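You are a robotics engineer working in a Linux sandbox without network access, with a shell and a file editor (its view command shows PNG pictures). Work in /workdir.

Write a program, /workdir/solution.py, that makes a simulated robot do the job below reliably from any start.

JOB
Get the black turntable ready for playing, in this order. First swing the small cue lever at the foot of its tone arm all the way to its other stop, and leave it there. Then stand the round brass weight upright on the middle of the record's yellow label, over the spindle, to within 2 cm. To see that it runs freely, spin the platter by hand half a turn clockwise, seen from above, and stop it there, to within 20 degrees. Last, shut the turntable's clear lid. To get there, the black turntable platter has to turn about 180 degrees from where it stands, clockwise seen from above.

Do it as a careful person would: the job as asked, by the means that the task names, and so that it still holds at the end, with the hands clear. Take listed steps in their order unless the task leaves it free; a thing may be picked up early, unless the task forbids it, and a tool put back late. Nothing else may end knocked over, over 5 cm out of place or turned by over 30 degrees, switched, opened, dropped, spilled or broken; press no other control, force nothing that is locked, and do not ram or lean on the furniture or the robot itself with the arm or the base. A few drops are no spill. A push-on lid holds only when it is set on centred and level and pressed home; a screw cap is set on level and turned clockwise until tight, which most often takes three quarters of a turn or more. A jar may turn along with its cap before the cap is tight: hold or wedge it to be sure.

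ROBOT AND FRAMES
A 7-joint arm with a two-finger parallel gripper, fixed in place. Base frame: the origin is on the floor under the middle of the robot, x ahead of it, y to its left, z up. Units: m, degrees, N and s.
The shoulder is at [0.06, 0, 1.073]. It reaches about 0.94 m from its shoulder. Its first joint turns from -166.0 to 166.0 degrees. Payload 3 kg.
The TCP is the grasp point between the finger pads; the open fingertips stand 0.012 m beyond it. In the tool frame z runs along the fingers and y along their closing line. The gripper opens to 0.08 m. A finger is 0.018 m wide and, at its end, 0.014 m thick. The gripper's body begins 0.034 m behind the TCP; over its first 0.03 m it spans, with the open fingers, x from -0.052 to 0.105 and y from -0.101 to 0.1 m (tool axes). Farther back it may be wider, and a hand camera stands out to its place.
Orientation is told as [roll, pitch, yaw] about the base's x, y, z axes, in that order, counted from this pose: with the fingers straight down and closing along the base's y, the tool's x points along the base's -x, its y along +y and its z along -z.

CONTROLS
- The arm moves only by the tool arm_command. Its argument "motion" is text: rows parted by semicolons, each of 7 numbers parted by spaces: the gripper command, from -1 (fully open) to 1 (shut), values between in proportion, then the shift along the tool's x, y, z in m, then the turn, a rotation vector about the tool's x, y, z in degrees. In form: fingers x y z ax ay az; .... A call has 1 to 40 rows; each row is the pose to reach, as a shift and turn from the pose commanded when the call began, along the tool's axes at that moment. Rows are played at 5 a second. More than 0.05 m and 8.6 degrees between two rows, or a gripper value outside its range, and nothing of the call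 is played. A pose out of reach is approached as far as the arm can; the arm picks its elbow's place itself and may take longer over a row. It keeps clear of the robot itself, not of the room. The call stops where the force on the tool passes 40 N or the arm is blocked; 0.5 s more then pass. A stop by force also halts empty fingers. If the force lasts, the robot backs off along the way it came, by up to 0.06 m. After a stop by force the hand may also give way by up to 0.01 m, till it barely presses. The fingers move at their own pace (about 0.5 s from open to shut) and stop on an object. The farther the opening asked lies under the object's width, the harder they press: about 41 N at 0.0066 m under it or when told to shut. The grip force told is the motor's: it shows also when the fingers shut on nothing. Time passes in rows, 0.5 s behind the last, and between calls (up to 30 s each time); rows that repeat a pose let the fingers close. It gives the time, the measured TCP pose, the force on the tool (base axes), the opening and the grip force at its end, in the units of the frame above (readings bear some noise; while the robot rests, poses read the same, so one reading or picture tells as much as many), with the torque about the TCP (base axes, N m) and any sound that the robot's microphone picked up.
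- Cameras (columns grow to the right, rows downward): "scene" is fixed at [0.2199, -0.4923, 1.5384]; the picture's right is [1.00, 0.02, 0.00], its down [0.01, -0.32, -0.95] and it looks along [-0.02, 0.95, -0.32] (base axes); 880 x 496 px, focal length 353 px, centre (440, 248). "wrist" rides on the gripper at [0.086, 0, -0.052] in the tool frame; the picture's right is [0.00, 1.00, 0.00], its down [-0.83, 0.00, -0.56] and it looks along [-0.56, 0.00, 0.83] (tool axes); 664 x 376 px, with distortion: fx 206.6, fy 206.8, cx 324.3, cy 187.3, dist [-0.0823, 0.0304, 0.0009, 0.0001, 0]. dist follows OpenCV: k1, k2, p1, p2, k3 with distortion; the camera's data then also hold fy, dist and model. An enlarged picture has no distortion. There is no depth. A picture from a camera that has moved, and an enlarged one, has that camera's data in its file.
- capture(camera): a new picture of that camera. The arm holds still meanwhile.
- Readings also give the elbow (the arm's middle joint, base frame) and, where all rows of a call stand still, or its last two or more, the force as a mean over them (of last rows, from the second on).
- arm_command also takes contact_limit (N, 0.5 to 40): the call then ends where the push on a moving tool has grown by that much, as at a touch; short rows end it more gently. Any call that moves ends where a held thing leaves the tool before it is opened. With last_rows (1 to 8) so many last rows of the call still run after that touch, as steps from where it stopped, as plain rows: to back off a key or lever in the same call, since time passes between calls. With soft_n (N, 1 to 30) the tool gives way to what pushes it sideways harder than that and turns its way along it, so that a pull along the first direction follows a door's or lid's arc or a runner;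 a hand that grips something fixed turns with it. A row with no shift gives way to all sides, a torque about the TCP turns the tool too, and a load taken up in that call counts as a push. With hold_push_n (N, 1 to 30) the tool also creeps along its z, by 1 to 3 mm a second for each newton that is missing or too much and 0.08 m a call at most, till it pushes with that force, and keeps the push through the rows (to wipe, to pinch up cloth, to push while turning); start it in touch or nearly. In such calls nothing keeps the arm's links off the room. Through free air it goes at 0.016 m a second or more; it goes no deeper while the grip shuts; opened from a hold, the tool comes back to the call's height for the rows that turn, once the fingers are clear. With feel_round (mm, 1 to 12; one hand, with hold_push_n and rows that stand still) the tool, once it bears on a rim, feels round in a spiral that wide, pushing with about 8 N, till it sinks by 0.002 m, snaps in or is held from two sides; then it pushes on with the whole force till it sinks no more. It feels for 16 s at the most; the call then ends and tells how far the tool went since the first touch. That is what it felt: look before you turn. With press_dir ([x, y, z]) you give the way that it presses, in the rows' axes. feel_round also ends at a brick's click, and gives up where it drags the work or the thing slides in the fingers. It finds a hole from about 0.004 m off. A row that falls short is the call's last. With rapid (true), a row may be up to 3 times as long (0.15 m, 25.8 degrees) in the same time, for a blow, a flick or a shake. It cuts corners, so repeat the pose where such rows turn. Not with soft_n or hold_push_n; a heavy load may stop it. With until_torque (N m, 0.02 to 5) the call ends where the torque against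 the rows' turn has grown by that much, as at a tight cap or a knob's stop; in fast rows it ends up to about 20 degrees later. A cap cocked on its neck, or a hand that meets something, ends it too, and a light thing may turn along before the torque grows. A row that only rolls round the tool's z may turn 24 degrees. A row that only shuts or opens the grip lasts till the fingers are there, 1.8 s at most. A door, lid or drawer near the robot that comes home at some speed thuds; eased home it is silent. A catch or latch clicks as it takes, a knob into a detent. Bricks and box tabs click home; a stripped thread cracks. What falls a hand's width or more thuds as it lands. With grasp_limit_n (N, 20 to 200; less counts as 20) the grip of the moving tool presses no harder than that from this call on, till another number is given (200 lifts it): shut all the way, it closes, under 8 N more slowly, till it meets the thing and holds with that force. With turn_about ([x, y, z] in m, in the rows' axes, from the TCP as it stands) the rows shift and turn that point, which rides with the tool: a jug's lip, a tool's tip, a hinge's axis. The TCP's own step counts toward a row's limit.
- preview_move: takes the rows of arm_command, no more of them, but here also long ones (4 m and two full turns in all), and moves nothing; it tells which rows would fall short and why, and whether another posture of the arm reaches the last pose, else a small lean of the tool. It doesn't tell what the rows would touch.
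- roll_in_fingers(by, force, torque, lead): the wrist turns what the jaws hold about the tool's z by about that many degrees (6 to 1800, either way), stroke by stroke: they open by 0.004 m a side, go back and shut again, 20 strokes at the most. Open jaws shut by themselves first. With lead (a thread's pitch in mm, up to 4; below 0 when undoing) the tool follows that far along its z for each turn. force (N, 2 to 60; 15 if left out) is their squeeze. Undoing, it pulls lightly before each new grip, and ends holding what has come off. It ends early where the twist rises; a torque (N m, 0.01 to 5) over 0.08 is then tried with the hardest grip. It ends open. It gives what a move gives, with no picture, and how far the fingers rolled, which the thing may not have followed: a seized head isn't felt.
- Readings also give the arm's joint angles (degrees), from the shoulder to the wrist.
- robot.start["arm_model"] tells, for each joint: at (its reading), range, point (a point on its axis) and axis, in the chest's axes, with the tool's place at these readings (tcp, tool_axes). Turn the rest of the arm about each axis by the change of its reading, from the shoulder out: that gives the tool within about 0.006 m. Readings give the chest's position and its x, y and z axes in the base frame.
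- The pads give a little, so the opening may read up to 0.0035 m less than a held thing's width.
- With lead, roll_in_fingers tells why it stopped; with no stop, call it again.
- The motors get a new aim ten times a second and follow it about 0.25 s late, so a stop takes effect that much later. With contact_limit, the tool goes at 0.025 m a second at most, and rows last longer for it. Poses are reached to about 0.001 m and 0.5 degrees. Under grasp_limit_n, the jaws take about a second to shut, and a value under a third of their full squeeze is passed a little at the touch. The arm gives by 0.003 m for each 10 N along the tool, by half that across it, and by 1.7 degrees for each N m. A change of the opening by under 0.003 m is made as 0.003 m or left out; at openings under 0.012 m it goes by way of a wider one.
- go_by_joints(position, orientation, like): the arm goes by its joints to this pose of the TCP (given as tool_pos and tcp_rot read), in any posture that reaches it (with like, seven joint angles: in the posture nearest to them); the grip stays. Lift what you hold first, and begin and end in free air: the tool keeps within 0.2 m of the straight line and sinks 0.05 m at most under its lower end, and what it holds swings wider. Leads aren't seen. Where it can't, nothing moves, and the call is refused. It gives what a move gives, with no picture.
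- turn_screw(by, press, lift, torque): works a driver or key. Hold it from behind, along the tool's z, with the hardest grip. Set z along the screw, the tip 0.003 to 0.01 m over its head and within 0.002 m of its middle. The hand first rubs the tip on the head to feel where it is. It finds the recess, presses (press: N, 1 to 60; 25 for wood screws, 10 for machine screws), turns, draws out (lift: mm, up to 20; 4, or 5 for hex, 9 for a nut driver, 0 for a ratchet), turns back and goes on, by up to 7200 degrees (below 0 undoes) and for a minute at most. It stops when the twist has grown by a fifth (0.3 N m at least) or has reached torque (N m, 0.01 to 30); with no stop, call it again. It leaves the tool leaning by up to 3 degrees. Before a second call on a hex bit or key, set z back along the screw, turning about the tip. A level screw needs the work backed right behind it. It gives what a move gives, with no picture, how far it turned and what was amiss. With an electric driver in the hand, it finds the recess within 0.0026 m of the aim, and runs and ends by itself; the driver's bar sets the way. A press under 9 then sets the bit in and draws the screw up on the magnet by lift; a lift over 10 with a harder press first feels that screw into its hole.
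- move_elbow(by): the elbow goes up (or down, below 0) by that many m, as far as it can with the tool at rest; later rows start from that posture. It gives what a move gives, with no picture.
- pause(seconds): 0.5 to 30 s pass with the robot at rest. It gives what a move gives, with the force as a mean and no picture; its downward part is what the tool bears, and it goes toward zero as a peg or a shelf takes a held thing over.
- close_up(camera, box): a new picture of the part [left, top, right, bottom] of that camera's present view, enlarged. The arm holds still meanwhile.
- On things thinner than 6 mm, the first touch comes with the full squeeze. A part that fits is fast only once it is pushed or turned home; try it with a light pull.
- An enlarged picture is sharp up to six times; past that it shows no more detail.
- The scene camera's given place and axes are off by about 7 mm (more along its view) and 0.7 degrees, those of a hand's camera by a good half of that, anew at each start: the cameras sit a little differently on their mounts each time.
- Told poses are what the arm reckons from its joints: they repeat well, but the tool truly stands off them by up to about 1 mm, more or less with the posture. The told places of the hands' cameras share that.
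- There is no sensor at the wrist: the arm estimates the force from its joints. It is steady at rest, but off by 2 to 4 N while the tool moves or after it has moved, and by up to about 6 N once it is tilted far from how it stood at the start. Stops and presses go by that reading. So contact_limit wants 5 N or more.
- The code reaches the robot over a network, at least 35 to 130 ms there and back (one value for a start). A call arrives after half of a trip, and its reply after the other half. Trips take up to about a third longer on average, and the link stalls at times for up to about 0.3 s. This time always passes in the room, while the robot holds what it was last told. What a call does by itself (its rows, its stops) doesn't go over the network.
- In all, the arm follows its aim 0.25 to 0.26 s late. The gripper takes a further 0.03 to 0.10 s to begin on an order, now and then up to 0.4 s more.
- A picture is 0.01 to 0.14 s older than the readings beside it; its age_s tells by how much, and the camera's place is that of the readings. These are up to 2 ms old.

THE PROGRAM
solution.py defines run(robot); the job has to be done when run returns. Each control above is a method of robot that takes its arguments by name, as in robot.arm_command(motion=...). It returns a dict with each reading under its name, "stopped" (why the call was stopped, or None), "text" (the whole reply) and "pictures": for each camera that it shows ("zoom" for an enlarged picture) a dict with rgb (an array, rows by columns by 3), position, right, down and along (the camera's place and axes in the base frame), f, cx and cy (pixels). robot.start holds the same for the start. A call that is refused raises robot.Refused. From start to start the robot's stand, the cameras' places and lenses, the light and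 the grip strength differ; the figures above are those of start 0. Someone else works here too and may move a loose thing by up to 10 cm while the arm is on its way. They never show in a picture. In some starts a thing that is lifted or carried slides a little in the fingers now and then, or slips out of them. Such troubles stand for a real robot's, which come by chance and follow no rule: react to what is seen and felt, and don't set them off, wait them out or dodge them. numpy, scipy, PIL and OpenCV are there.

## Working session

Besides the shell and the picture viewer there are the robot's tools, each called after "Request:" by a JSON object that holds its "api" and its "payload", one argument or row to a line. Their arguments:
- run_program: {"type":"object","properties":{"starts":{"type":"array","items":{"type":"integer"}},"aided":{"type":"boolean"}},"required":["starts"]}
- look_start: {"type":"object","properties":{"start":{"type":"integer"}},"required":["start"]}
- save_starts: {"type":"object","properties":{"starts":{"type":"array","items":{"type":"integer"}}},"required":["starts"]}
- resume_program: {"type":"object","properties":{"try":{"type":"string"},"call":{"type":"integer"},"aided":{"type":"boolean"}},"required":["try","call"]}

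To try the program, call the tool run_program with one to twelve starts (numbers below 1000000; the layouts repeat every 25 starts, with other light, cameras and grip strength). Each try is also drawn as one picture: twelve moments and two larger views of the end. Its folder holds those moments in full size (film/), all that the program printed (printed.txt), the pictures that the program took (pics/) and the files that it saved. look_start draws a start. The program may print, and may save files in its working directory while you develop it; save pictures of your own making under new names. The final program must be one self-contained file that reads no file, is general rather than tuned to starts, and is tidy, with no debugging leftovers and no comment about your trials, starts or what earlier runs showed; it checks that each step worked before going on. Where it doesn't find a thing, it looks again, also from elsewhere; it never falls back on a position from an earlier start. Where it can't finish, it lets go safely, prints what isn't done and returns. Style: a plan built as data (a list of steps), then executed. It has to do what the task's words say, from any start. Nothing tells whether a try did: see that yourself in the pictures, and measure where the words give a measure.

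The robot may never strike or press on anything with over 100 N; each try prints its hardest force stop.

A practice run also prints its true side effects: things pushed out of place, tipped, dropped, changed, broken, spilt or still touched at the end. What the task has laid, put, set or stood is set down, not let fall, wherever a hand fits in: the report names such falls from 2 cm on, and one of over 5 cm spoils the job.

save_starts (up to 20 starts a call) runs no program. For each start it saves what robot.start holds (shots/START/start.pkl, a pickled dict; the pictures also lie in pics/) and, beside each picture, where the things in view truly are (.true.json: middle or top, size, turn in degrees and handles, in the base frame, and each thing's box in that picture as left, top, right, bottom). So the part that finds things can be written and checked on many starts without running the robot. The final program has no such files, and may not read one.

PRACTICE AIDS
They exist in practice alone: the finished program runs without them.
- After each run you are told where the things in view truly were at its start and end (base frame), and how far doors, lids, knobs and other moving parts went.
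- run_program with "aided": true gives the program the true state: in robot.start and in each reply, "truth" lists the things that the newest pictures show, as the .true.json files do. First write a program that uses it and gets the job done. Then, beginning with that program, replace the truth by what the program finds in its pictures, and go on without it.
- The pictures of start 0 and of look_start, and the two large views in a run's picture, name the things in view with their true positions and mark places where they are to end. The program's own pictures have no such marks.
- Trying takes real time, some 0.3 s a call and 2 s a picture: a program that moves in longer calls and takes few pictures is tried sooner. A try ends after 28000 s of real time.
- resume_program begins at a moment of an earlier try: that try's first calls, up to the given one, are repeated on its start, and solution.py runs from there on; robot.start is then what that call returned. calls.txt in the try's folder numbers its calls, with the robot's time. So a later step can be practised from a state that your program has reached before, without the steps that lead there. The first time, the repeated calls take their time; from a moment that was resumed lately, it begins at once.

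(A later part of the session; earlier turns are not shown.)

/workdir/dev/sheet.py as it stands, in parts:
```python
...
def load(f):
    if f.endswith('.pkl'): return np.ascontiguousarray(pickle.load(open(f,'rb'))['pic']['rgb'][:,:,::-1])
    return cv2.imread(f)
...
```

```bash
cd /workdir && ls . dev runs && cat dev/lib.py && cat dev/e6.py
```

```text
.:
dev
pics
runs
shots
solution.py
start0
tab.py

dev:
aided_full.py
e1.py
e2.py
e3.py
e4.py
e5.py
e6.py
lib.py
m1.py
pr.sh
sheet.py
t1.py
vis0.py

runs:
002_start1
004_start0
005_start0
006_start0
007_start0
008_start0
009_start1
010_start0
010_start10
010_start11
010_start12
010_start2
010_start3
010_start4
010_start5
010_start6
010_start7
010_start8
010_start9
import pickle
import numpy as np, cv2
from scipy.spatial.transform import Rotation as Rot
R0=np.diag([-1.,1,-1])
def rot_of(rpy): return Rot.from_euler('xyz',rpy,degrees=True).as_matrix()@R0
def rpy_of(R): return Rot.from_matrix(R@R0).as_euler('xyz',degrees=True)
class Arm:
    def __init__(s,robot):
        s.r=robot; s.last=robot.start; s.g=-1.0 if robot.start['gripper_width']>0.078 else 1.0; s.n=0
    @property
    def p(s): return np.array(s.last['tool_pos'])
    @property
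    def R(s): return rot_of(s.last['tcp_rot'])
    def rep(s,tag):
        d=s.last
        print(tag,'t',d['t'],'p',d['tool_pos'],d['tcp_rot'],'F',d['force'],'M',d['moment'],'w',d['gripper_width'],d['grip_force'],'q',d['joint angles'],'stop',d['stopped'], {k:v for k,v in d.items() if k not in ('t','tool_pos','tcp_rot','force','moment','gripper_width','grip_force','joint angles','stopped','text','pictures','elbow','chest position','chest axes','truth','arm_model')})
    def path(s,poses,g=None,step=0.04,turn=8,hold=0,tag='',**kw):
        if g is not None: s.g=g
        pts=[];p,R=s.p,s.R
        for q,Q in poses:
            rv=Rot.from_matrix(R.T@Q).as_rotvec()
            n=max(1,int(np.ceil(max(np.linalg.norm(q-p)/step,np.degrees(np.linalg.norm(rv))/turn))))
            for i in range(1,n+1): pts.append((p+(q-p)*i/n,R@Rot.from_rotvec(rv*i/n).as_matrix()))
            p,R=q,Q
        pts+= [pts[-1]]*hold
        while pts:
            ch,pts=pts[:40],pts[40:]
            p,R=s.p,s.R
            rows=['%.3f '%s.g+' '.join('%.5f'%x for x in np.r_[R.T@(q-p),Rot.from_matrix(R.T@Q).as_rotvec(degrees=True)]) for q,Q in ch]
            s.last=s.r.arm_command(motion='; '.join(rows),**kw)
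            s.rep(tag)
            if s.last['stopped']: break
        return s.last
    def go(s,p,R,**kw): return s.path([(np.array(p,float),R)],**kw)
    def snap(s,name,cam='wrist',box=None):
        d=s.r.capture(camera=cam) if box is None else s.r.close_up(camera=cam,box=[int(b) for b in box])
        pic=d['pictures'][cam if box is None else 'zoom']
        pickle.dump(dict(pic=pic,truth=d.get('truth')),open(name+'.pkl','wb'))
        return pic,d
def project(pic,P):
    d=np.atleast_2d(P)-pic['position']
    z=d@pic['along']; x=d@pic['right']/z; y=d@pic['down']/z
    if pic.get('dist') is not None:
        k1,k2,p1,p2,k3=pic['dist']; r=x*x+y*y; k=1+k1*r+k2*r*r+k3*r**3
        x,y=x*k+2*p1*x*y+p2*(r+2*x*x),y*k+p1*(r+2*y*y)+2*p2*x*y
    return np.c_[pic['f']*x+pic['cx'],pic.get('fy',pic['f'])*y+pic['cy']]
class Deck:
    def __init__(s,c,yaw=45.):
        s.c=np.array([c[0],c[1],0.]); s.yaw=yaw; a=np.radians(yaw)
        s.v=np.array([np.cos(a),np.sin(a),0]); s.u=np.array([np.sin(a),-np.cos(a),0])
    def P(s,u,v,z): return s.c+u*s.u+v*s.v+np.array([0,0,z])
    def L(s,p): d=np.array(p)-s.c; return np.array([d@s.u,d@s.v,d[2]])
    def R(s,yaw=0,lean=0,roll=0):
        return (Rot.from_euler('z',s.yaw+yaw,degrees=True)*Rot.from_euler('y',-lean,degrees=True)*Rot.from_euler('z',roll,degrees=True)).as_matrix()@R0
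def thing(d,name):
    t=d.get('truth') or []
    if isinstance(t,dict): t=t['things']
    for x in t:
        if x['name']==name: return x
def boxat(pic,P,h):
    x,y=project(pic,P)[0]; w=h*664/376
    return [max(0,x-w),max(0,y-h),min(664,x+w),min(376,y+h)]
def run(robot):
    a=Arm(robot); D=Deck(thing(robot.start,'black turntable platter')['pivot'])
    R=D.R()
    tilt=lambda th: Rot.from_rotvec(D.v*np.radians(th)).as_matrix()@D.R()
    def T(d,*ks):
        for k in ks:
            t=thing(d,k); print('  T',k,t and {x:t[x] for x in t if x in ('centre','yaw','tilt','now')})
    def zoom(n,P,r):
        pic=a.pic; x,y=project(pic,P)[0]; q=project(pic,np.array(P)+r*np.vstack([np.eye(3),-np.eye(3)]))
        h=max(31,np.abs(q-[x,y]).max(0)[1]*1.1,np.abs(q-[x,y]).max(0)[0]*1.1*376/664)
        return a.snap(n,box=boxat(pic,P,h))
    def look(n):
        a.pic,d=a.snap(n); return d
    def settle(p,R,tag=''):
        for _ in range(3):
            a.go(p,R,hold=1,tag=tag)
            if np.linalg.norm(a.p-p)<0.0005: break
    O=D.P(0,0,0.996)
    a.path([(np.r_[a.p[:2],1.5],a.R),(D.P(0.05,-0.27,1.47),R)],hold=1,tag='survey'); look('v0')
    a.go(D.P(0.04,-0.17,1.22),R,hold=1,tag='over'); look('v1'); zoom('v1z',O,0.055); zoom('v1k',D.P(0.19,-0.175,0.978),0.07)
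    for n,(p,Q) in enumerate([((-0.01,-0.04,1.12),D.R(yaw=-45)),((0.02,-0.04,1.12),D.R(yaw=45)),((0.04,-0.04,1.12),D.R(yaw=125)),((0.08,-0.05,1.10),tilt(35))]):
        a.go(D.P(*p),Q,hold=1,tag='cal'); look('c%d'%n); zoom('c%dz'%n,O,0.055)
    # lever
    Q=tilt(42); A=np.array([0,-0.04,0.012]); tcp=lambda u,v,z: D.P(u,v,z)-Q@A
    a.path([(tcp(0.29,0.0,1.10),Q),(tcp(0.29,0.03,1.04),Q)],hold=1,tag='near'); look('l0'); zoom('l0z',D.P(0.229,0.05,0.99),0.032)
    a.go(tcp(0.25,0.03,0.99),Q,hold=1,tag='near'); look('l1'); zoom('l1z',D.P(0.229,0.05,0.99),0.032)
    a.go(tcp(0.25,0.03,0.965),Q,contact_limit=6,step=0.002,tag='deck')
    z=D.L(a.p+a.R@A)[2]; print('tip z',z); z+=0.0012
    settle(tcp(0.24,0.03,z),Q,'raise')
    a.go(tcp(0.229,0.03,z),Q,contact_limit=7,step=0.003,tag='in')
    def C(ph):
        t=np.radians(ph); r=0.031; d=0.005
        return tcp(0.2255,0.068-r*np.cos(t)-d*np.sin(t)-0.009,0.980+r*np.sin(t)-d*np.cos(t)-0.003)
    a.path([(tcp(0.229,0.03,z+0.010),Q)]+[(C(x),Q) for x in range(25,81,5)],contact_limit=7,step=0.003,tag='lift')
    print('tip',D.L(a.p+a.R@A))
    a.path([(a.p-0.012*D.v,Q),(tcp(0.25,0.03,0.99),Q)],hold=1,step=0.01,tag='off'); look('l2'); zoom('l2z',D.P(0.229,0.05,0.99),0.032)
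    a.go(tcp(0.29,0.03,1.04),Q,hold=1,tag='off'); d=look('l3'); zoom('l3z',D.P(0.229,0.05,0.99),0.032); T(d,'black turntable cue lever')
    a.path([(tcp(0.29,0.0,1.10),Q),(D.P(0.0,-0.17,1.20),R)],hold=1,tag='over'); d=look('w0'); T(d,'brass weight')
    for attempt in range(3):
        W=D.L(thing(d,'brass weight')['centre'])
        a.go(D.P(W[0],W[1],1.06),R,hold=1,g=-1,tag='over'); d=look('w1_%d'%attempt); T(d,'brass weight'); 
        W2=D.L(thing(d,'brass weight')['centre']); zoom('w1z_%d'%attempt,D.P(*W2),0.036)
        if np.linalg.norm(W2-W)>0.003: continue
        settle(D.P(W[0],W[1],W[2]+0.04),R); d=look('w2_%d'%attempt); T(d,'brass weight'); zoom('w2z_%d'%attempt,D.P(*W2),0.036)
        if np.linalg.norm(D.L(thing(d,'brass weight')['centre'])-W)>0.003: continue
        a.go(D.P(W[0],W[1],W[2]+0.001),R,contact_limit=8,hold=1,tag='down')
        a.go(a.p,R,g=1,hold=3,tag='grip'); d=look('h0_%d'%attempt); zoom('h0z_%d'%attempt,a.p,0.034); T(d,'brass weight')
        a.go(D.P(W[0],W[1],1.023),R,step=0.012,hold=1,tag='lift'); d=look('h1_%d'%attempt); T(d,'brass weight')
        if a.last['gripper_width']<0.035 or a.last['stopped']: continue
        e=W[:2]/np.hypot(*W[:2])*0.075
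        a.go(D.P(e[0],e[1],1.023),R,step=0.02,hold=1,tag='carry'); d=look('h2_%d'%attempt); zoom('h2z_%d'%attempt,a.p,0.034); T(d,'brass weight')
        if a.last['gripper_width']<0.035 or a.last['stopped']: continue
        a.path([(D.P(e[0]*.6,e[1]*.6,1.034),R),(D.P(0,0,1.034),R)],step=0.015,hold=1,tag='carry')
        if a.last['gripper_width']<0.035 or a.last['stopped']: d=look('lost'); continue
        settle(D.P(0,0,1.034),R); d=look('h3_%d'%attempt); zoom('h3z_%d'%attempt,a.p-[0,0,0.01],0.05); T(d,'brass weight')
        a.go(D.P(0,0,1.008),R,contact_limit=6,step=0.003,tag='set'); d=look('h4_%d'%attempt); T(d,'brass weight')
        a.go(a.p,R,g=-1,hold=2,tag='open')
        break
    def label(n):
        a.path([(np.r_[a.p[:2],1.09],a.R),(D.P(0,0.0,1.11),R)],hold=1,g=a.g,tag='label'); d=look(n); zoom(n+'z',O,0.058); T(d,'black turntable platter','brass weight')
    label('r0')
    pol=lambda r,ps,z: D.P(r*np.cos(np.radians(ps)),r*np.sin(np.radians(ps)),z)
    Rp=lambda ps: D.R(yaw=ps+90)
    for k in range(3):
        a.path([(pol(0.175,-70,1.07),Rp(-70)),(pol(0.175,-70,1.01),Rp(-70))],g=1,tag='rim')
        a.path([(pol(0.169,-70,0.985),Rp(-70)),(pol(0.155,-70,0.985),Rp(-70))],contact_limit=6,step=0.003,tag='touch')
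        r=np.hypot(*D.L(a.p)[:2]); print('r',r)
        a.path([(pol(r,ps,0.985),Rp(ps)) for ps in np.r_[[-70]*3,np.linspace(-70,-130,16)]],hold=3,hold_push_n=6,press_dir=[-1,0,0],tag='spin')
        a.go(pol(0.172,-130,0.985),Rp(-130),step=0.004,tag='off')
        label('r%d'%(k+1))
    def LP(u,r,h,ang):
        t=np.radians(ang); return D.P(u,0.182-r*np.cos(t)+h*np.sin(t),0.982+r*np.sin(t)+h*np.cos(t))
    RL=lambda ang: D.R(lean=max(0,35-(75-ang)*0.8),roll=179)
    a.path([(D.P(0.1,-0.15,1.25),D.R(roll=60)),(D.P(0.2,-0.13,1.42),D.R(lean=20,roll=130)),(D.P(0.22,-0.05,1.44),RL(75)),(LP(0.22,0.425,0.095,75),RL(75))],tag='lid')
    a.go(LP(0.22,0.38,0.10,75),RL(75),contact_limit=7,tag='behind')
    a.path([(LP(0.22,0.38,0.08,t),RL(t)) for t in np.linspace(75,30,23)],tag='pull')
    a.path([(LP(0.22,0.38,0.11,30),RL(30)),(LP(0.05,0.35,0.11,30),RL(30))],tag='shift')
    a.path([(LP(0.05,0.35,0.08,t),RL(t)) for t in np.linspace(30,4,14)],tag='push')
    a.go(LP(0.05,0.35,0.06,0),RL(0),contact_limit=7,step=0.003,tag='home'); print('lid top',D.L(a.p)[2]-0.012)
    a.go(LP(0.05,0.35,0.22,0),RL(0),tag='away'); look('end')
```

```bash
cd /workdir && cat dev/vis0.py && cat dev/t1.py && cat dev/sheet.py && cat dev/pr.sh
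```

```text
import cv2
import numpy as np
from scipy.optimize import least_squares
from scipy.spatial.transform import Rotation
UP=np.array([0.,0,1]); LABEL_R=0.05
def unit(v): return v/np.linalg.norm(v,axis=-1,keepdims=True)
class View:
    def __init__(self, picture, mount=np.zeros(6)):
        self.picture = picture
        self.rgb = np.asarray(picture["rgb"], np.float32)
        told = np.column_stack([picture[k] for k in ("right", "down", "along")])
        self.origin = np.asarray(picture["position"]) + told @ mount[:3]
        self.axes = told @ Rotation.from_rotvec(mount[3:6]).as_matrix()
        self.focal = np.array([picture["f"], picture.get("fy", picture["f"])])
        self.centre = np.array([picture["cx"], picture["cy"]])
        self.dist = picture.get("dist")
    def project(self, points):
        local = (np.asarray(points) - self.origin) @ self.axes
        depth = np.maximum(local[..., 2], 1e-3)
        x, y = local[..., 0] / depth, local[..., 1] / depth
        if self.dist is not None:
            k1, k2, p1, p2, k3 = self.dist
            r = x * x + y * y
            x, y = (x * k + 2 * p1 * x * y + p2 * (r + 2 * x * x), y * k + 2 * p2 * x * y + p1 * (r + 2 * y * y))
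        return np.stack([x, y], -1) * self.focal + self.centre
    def slopes(self, pixels):
        xy = (np.asarray(pixels, float).reshape(-1, 2) - self.centre) / self.focal
        if self.dist is not None:
            xy = cv2.undistortPoints(xy[:, None], np.eye(3), np.asarray(self.dist, float))[:, 0]
        return np.column_stack([xy, np.ones(len(xy))])
    def onto(self, pixels, z):
        rays = self.slopes(pixels) @ self.axes.T
        return self.origin + rays * ((z - self.origin[2]) / rays[:, 2:])
def sample(image, pixels):
    flat=np.asarray(pixels,np.float32).reshape(-1,2); n=len(flat); pad=-n%1000
    flat=np.pad(flat,((0,pad),(0,0))).reshape(-1,1000,2)
    out=cv2.remap(image,np.clip(flat,-9,9999),None,cv2.INTER_LINEAR,borderValue=(np.nan,)*4)
    return out.reshape(n+pad,*image.shape[2:])[:n].reshape(*np.shape(pixels)[:-1],*image.shape[2:])
def yellowness(rgb): return rgb[...,1]-rgb[...,2]
def circle(centre,radius,n=72):
    a=np.linspace(0,2*np.pi,n,endpoint=False)
    return np.asarray(centre)+radius*np.column_stack([np.cos(a),np.sin(a),np.zeros(n)])
def fit_circle(xy):
    s=np.linalg.lstsq(np.column_stack([2*xy,np.ones(len(xy))]),(xy**2).sum(1),rcond=None)[0]
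    r=np.linalg.norm(xy-s[:2],axis=1)
    return s[:2],r.mean(),r.std()
def find_labels(view):
    yellow=cv2.GaussianBlur(yellowness(view.rgb),(0,0),0.7); found=[]
    for level in (15,22,30,40,55,70):
        contours,_=cv2.findContours((yellow>level).astype(np.uint8),cv2.RETR_CCOMP,cv2.CHAIN_APPROX_NONE)
        for c in contours:
            area=cv2.contourArea(c)
            if area<60 or area<0.85*cv2.contourArea(cv2.convexHull(c)): continue
            rays=view.slopes(c)@view.axes.T
            if rays[:,2].max()>-0.1: continue
            mid,r,spread=fit_circle(rays[:,:2]/-rays[:,2:])
            if spread>0.08*r: continue
            centre=view.origin+np.append(mid,-1)*LABEL_R/r
            if not 0.5<centre[2]<1.3: continue
            inner=np.nanmedian(sample(yellow,view.project(circle(centre,0.75*LABEL_R))))
            ring=sample(yellow,view.project(np.vstack([circle(centre,x) for x in (0.07,0.1,0.13)])))
            plain=np.mean(ring<0.3*inner)
            if inner>level and plain>0.7: found.append((plain-3*spread/r-abs(level/inner-0.5),centre))
    found.sort(key=lambda x:-x[0]); out=[]
    for s,c in found:
        if all(np.linalg.norm(unit(c-view.origin)-unit(o-view.origin))>0.04 for o in out): out.append(c)
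    return out
def edge_points(view,image,points,normals,reach):
    """falling edge outward"""
    steps=np.linspace(-reach,reach,41)
    px=view.project(points[:,None]+steps[None,:,None]*normals[:,None])
    prof=sample(image,px)
    fall=np.nan_to_num(prof[:,:-2]-prof[:,2:])
    k=np.clip(fall.argmax(1),1,fall.shape[1]-2); i=np.arange(len(k))
    a,b,c=fall[i,k-1],fall[i,k],fall[i,k+1]
    off=steps[k+1]+(steps[1]-steps[0])*np.clip(0.5*(a-c)/np.minimum(a-2*b+c,-1e-6),-1,1)
    good=(b>0.35*np.median(b))&np.isfinite(prof).all(1)
    return view.project(points+off[:,None]*normals)[good]
def label_edge(view,centre):
    yellow=cv2.GaussianBlur(yellowness(view.rgb),(0,0),1.2)
    for reach in (0.012,0.003):
        ring=circle(centre,LABEL_R,120)
        px=edge_points(view,yellow,ring,unit(ring-centre),reach)
        pts=view.onto(px,centre[2])[:,:2]
        fit=least_squares(lambda x:np.linalg.norm(pts-x[:2],axis=1)-x[2],[*centre[:2],LABEL_R],loss='cauchy',f_scale=3e-4)
        centre=view.origin+(np.append(fit.x[:2],centre[2])-view.origin)*LABEL_R/fit.x[2]
    return centre,px[np.abs(fit.fun)<5e-4]
def calibrate(shots,centre,free=False,drift=4e-4):
    def res(x):
        out=[x[:3]/0.003,x[3:6]/np.radians(0.4),x[10:]/drift,[(x[9]-LABEL_R)/(0.01 if free else 1e-6)]]
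        for k,(pic,px) in enumerate(shots):
            c=x[6:9]+x[10+3*k:13+3*k]
            out.append((np.linalg.norm(View(pic,x[:6]).onto(px,c[2])-c,axis=1)-x[9])/3e-4)
        return np.concatenate(out)
    x=least_squares(res,np.r_[np.zeros(6),centre,LABEL_R,np.zeros(3*len(shots))],x_scale=1e-3).x
    return x
import sys,pickle,glob,json,warnings; warnings.simplefilter('ignore'); sys.path.insert(0,'dev')
from vis0 import *
np.set_printoptions(precision=2,suppress=True,linewidth=200)
miss=0
for s in range(30):
    d=pickle.load(open(f'shots/{s}/start.pkl','rb')); t=[x for x in json.load(open(f'shots/{s}/pics/000_scene.true.json'))['things'] if 'top' in x][0]['top']
    print(s,[[np.round((c-t)*1e3).astype(int).tolist() for c in find_labels(View(d['pictures'][k]))] for k in ('wrist','scene')],end=' | ')
print()
for r in ['runs/009_start1']+sorted(glob.glob('runs/010_*')):
    ld=lambda n: pickle.load(open(f'{r}/{n}.pkl','rb'))
    t=np.array([x for x in ld('v1')['truth'] if 'top' in x][0]['top'])
    c0=find_labels(View(ld('v0')['pic'])); c1=find_labels(View(ld('v1')['pic']))
    shots=[]
    for n in ('v1z','c0z','c1z','c2z','c3z'):
        p=ld(n)['pic']; p['rgb']=np.asarray(p['rgb'],np.float32); c,px=label_edge(View(p),c1[0]); shots.append((p,px))
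    x=calibrate(shots,c1[0]); xf=calibrate(shots,c1[0],True)
    print(r[-7:],len(c0),len(c1),(c1[0]-t)*1e3,[len(p) for _,p in shots],'mount',x[:3]*1e3,np.degrees(x[3:6]),'err',(x[6:9]-t)*1e3,'drift %.2f'%(np.abs(x[10:]).max()*1e3),'R %.2f'%(xf[9]*1e3),(xf[6:9]-t)*1e3)
import sys,cv2,numpy as np,pickle
def load(f):
    if f.endswith('.pkl'): return np.ascontiguousarray(pickle.load(open(f,'rb'))['pic']['rgb'][:,:,::-1])
    return cv2.imread(f)
def sheet(files,n,w=664,gamma=1.0):
    L=[]
    for f in files:
        a=load(f) if isinstance(f,str) else f
        a=cv2.resize(a,(w,int(w*376/664)),interpolation=cv2.INTER_AREA if a.shape[1]>w else cv2.INTER_CUBIC)
        a=(255*(a/255.)**gamma).astype(np.uint8)
        if isinstance(f,str): cv2.putText(a,'/'.join(f.split('/')[-3:])[-40:],(3,12),0,0.4,(0,255,255),1)
        L.append(a)
    while len(L)%n: L.append(np.zeros_like(L[0]))
    return np.vstack([np.hstack(L[i:i+n]) for i in range(0,len(L),n)])
if __name__=='__main__':
    cv2.imwrite(sys.argv[1],sheet(sys.argv[5:],int(sys.argv[2]),int(sys.argv[3]),float(sys.argv[4])))
sed -e 's/, "joints allow[^]]*]//' -e 's/"joints allow[^]]*]//' -e 's/ q \[[^]]*\]//' -e 's/the force on the tool changed by as much.*/TOUCH/' $1/printed.txt | cut -c1-${2:-260}
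```

```bash
cd /workdir && python dev/sheet.py /tmp/a.png 3 620 0.7 runs/010_start0/{v0,v1,v1z,v1k,c0,c1,c2,c3,l0,l0z,l1,l1z,l2z,l3,l3z}.pkl && python dev/t1.py | tail -13; cat runs/010_start0/pics/*.true.json 2>/dev/null | head -5; python -c "
import json
print(json.dumps(json.load(open('shots/0/pics/000_scene.true.json')),indent=0)[:3500].replace('\n',''))"
```

```text
_start1 1 1 [ 2.06 -3.23 -1.42] [120, 120, 120, 120, 107] mount [2.93 1.37 4.09] [ 0.07 -0.04 -0.72] err [-0.76 -0.69  0.3 ] drift 0.57 R 49.78 [-0.88 -0.88  0.41]
_start0 1 1 [  7.2    6.76 -10.08] [120, 120, 120, 120, 119] mount [ 0.46  0.32 -3.97] [ 0.19  0.   -0.63] err [0.92 1.05 0.74] drift 0.42 R 49.77 [0.79 0.85 0.84]
start10 1 1 [ 3.76  6.85 -7.18] [120, 120, 120, 120, 120] mount [-1.15 -0.84 -1.39] [ 0.15  0.03 -0.48] err [-1.09  0.99  0.45] drift 0.38 R 49.84 [-1.18  0.85  0.53]
start11 0 1 [ 2.98  3.74 -7.16] [120, 120, 120, 120, 120] mount [-0.01  0.23 -5.88] [0.09 0.04 0.06] err [-0.39  1.16 -0.02] drift 0.20 R 49.94 [-0.42  1.11  0.01]
start12 1 1 [-1.26  3.79 -8.91] [120, 120, 120, 120, 120] mount [-2.04  3.7  -6.31] [ 0.03 -0.29 -0.03] err [1.38 1.07 0.02] drift 0.75 R 49.73 [1.22 0.84 0.15]
_start2 1 1 [ 5.9   5.96 -6.64] [120, 120, 120, 120, 120] mount [ 2.02 -1.06 -2.96] [ 0.28 -0.27  0.29] err [-0.05 -0.3   1.02] drift 0.23 R 49.81 [-0.15 -0.47  1.1 ]
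_start3 1 1 [ 1.97 -1.29 -7.35] [120, 120, 120, 120, 111] mount [ 2.25  0.35 -3.66] [-0.35  0.15 -0.05] err [-0.3   0.49  0.24] drift 0.49 R 49.63 [-0.51  0.17  0.41]
_start4 0 1 [ 4.05  1.23 -3.8 ] [120, 120, 120, 120, 120] mount [ 1.55 -0.8   1.7 ] [ 0.01  0.15 -0.48] err [-0.37  0.14  1.19] drift 0.37 R 49.89 [-0.43  0.04  1.24]
_start5 1 1 [ 2.78  0.75 -1.11] [120, 120, 120, 120, 120] mount [-1.78 -0.72  5.96] [0.05 0.5  0.11] err [1.11 0.77 0.02] drift 0.25 R 50.02 [1.12 0.79 0.01]
_start6 1 1 [ 3.46  3.77 -1.  ] [120, 120, 120, 120, 120] mount [ 0.43 -2.85  3.06] [ 0.06 -0.05  0.3 ] err [1.11 0.09 0.7 ] drift 0.40 R 49.95 [1.08 0.04 0.72]
_start7 1 1 [ 8.3   2.69 -9.79] [120, 120, 120, 120, 119] mount [ 0.32  0.55 -5.21] [ 0.15  0.43 -0.05] err [0.58 0.04 1.58] drift 0.44 R 49.84 [ 0.49 -0.1   1.65]
_start8 1 1 [-7.71  2.71  0.79] [120, 120, 120, 120, 104] mount [-5.46  4.48  5.99] [ 0.25 -0.49  0.17] err [ 1.24 -0.36  1.32] drift 0.33 R 49.87 [ 1.16 -0.47  1.38]
_start9 1 1 [ 4.02  0.28 -0.29] [120, 120, 120, 120, 119] mount [ 2.79 -2.5   0.99] [ 0.01 -0.1  -0.27] err [0.43 0.15 0.66] drift 0.19 R 49.97 [0.41 0.12 0.68]
{"time_s": 0.0,"things": [{"name": "brass weight","centre": [-0.015,0.602,0.986],"size": [0.043,0.043,0.04],"yaw": -45.0,"tilt": 0,"foot_top_z": [0.966,1.006],"box": [369,286,382,301]},{"name": "middle of the black turntable's record","top": [0.202,0.632,0.996],"size": [0.045,0.045],"yaw": -45.0},{"name": "black turntable platter","centre": [0.202,0.632,0.981],"moves": "turns","axis": [0.0,0.0,-1.0],"pivot": [0.202,0.632,0.969],"now": -0.0,"shut_open": [0.0,360.0],"box": [395,285,484,317]},{"name": "turntable lid","centre": [0.361,0.72,1.188],"handles": [[0.331,0.69,1.369]],"moves": "turns","axis": [-0.71,0.71,0.0],"pivot": [0.366,0.725,0.982],"now":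 75.0,"shut_open": [0.0,75.0],"box": [419,170,549,303]}]}
```

View /tmp/a.png

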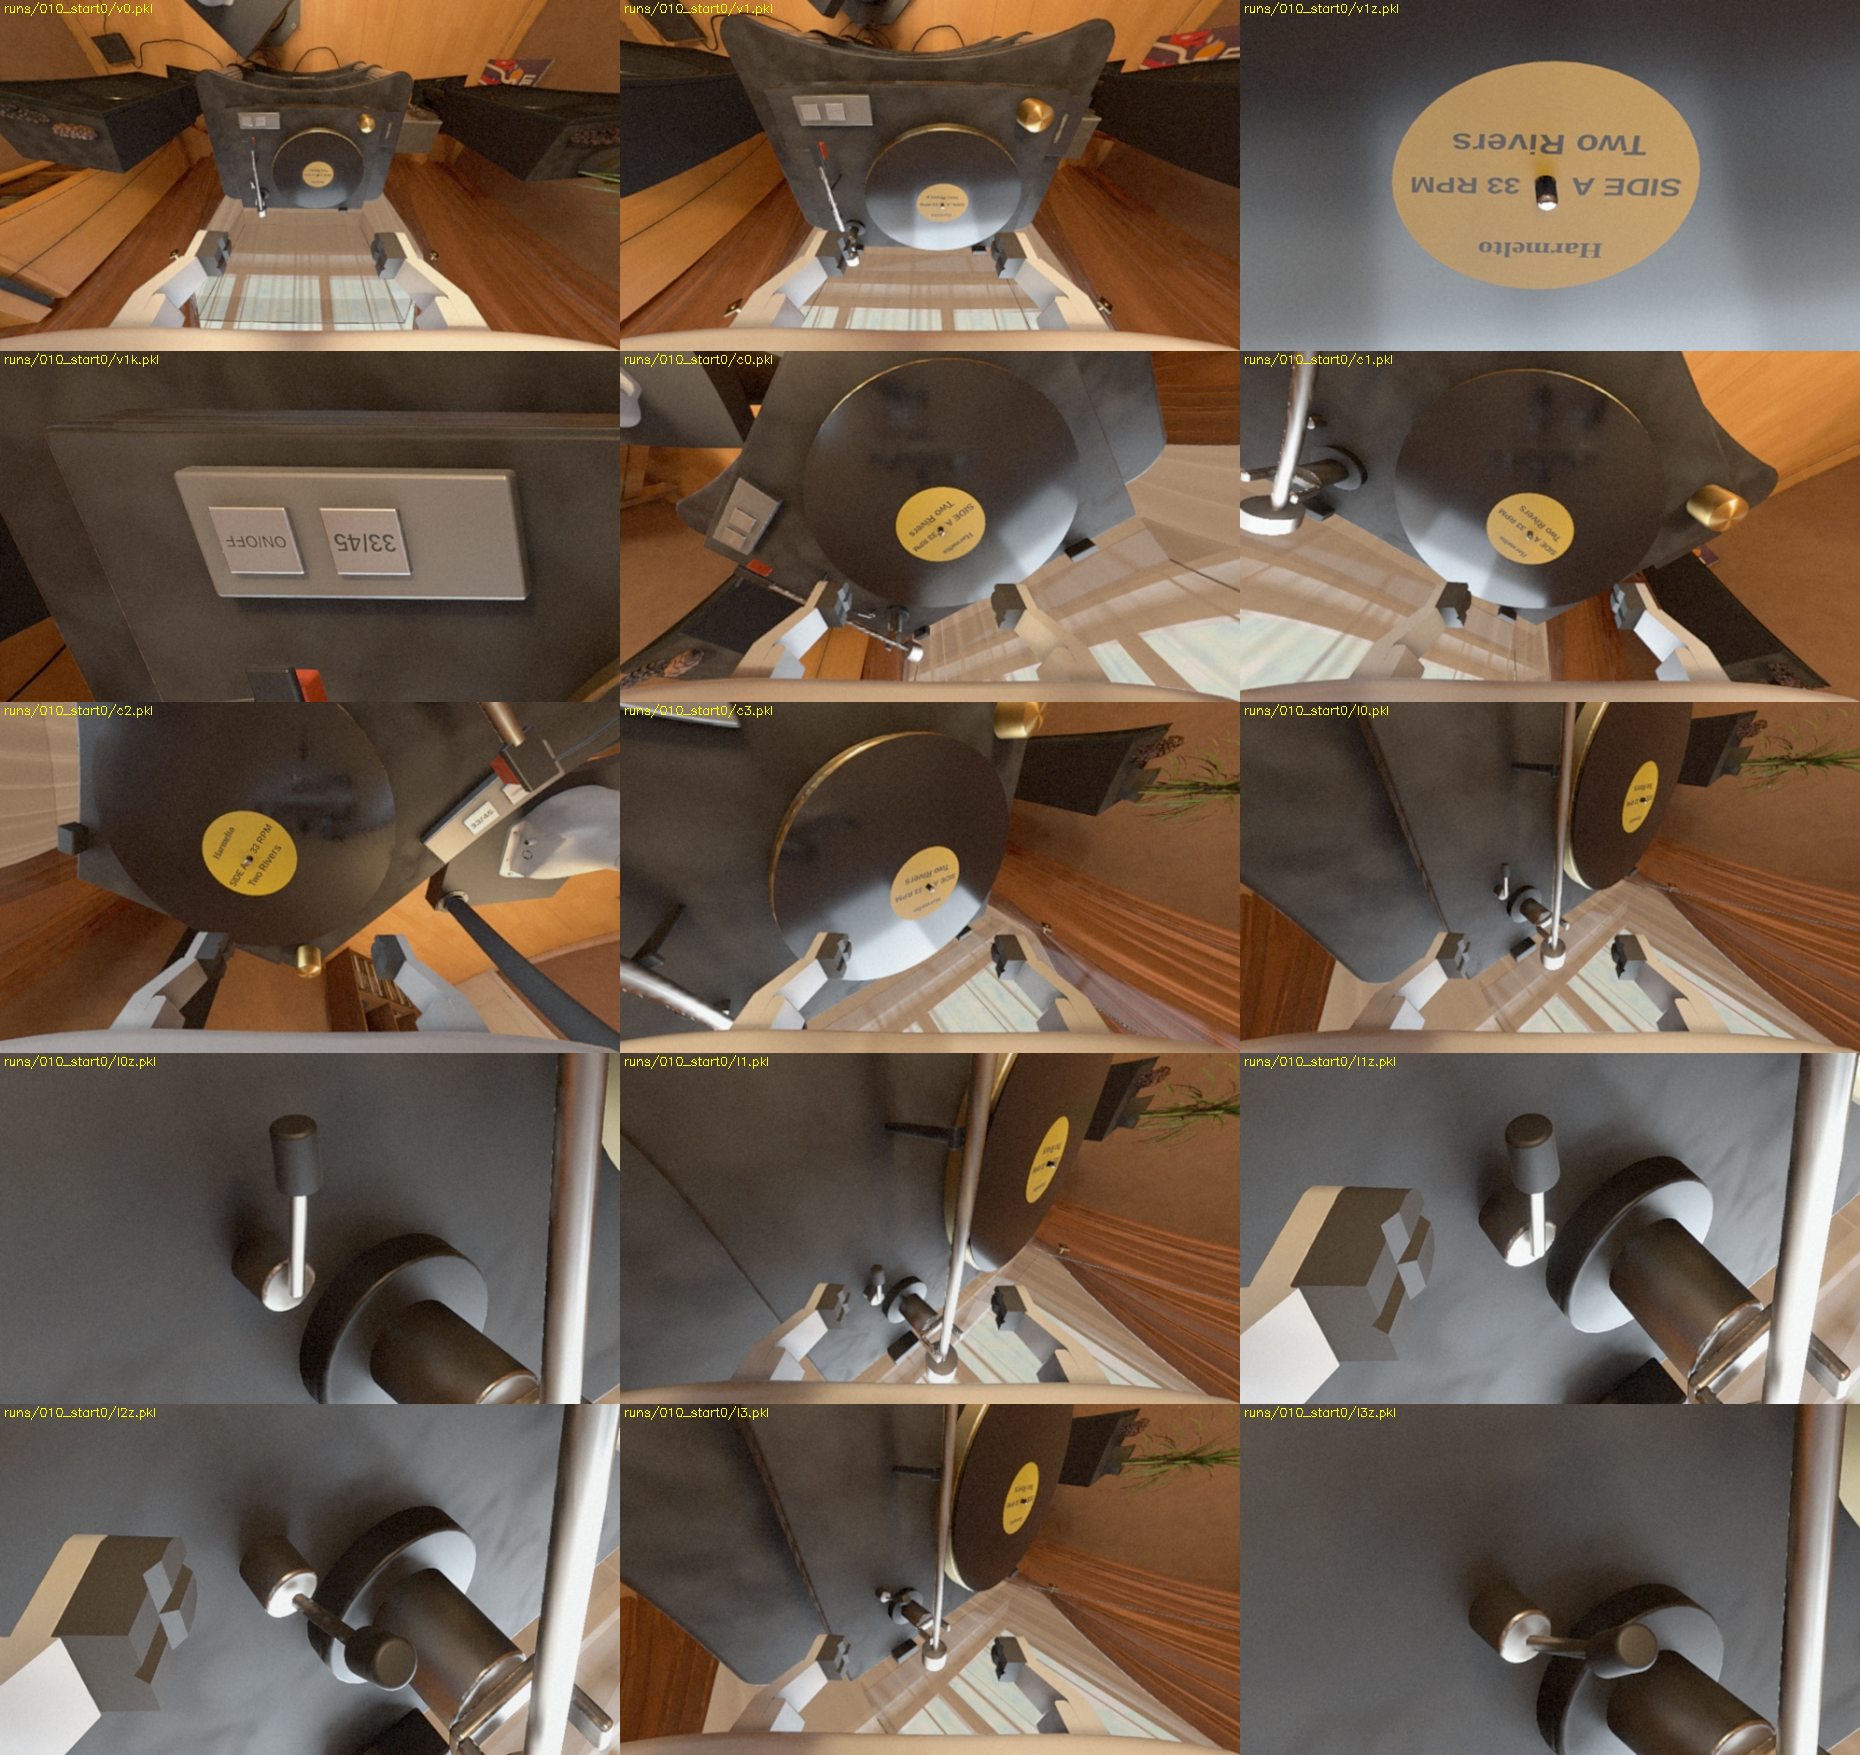

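```bash
cd /workdir && python dev/sheet.py /tmp/a.png 4 460 0.7 runs/010_start{3,4,11,8}/v0.pkl runs/010_start{0,2,3,4,5,6,7,8,9,10,11,12}/v1k.pkl runs/010_start{2,3,4,7}/v1.pkl
```

```text
(no output)
```

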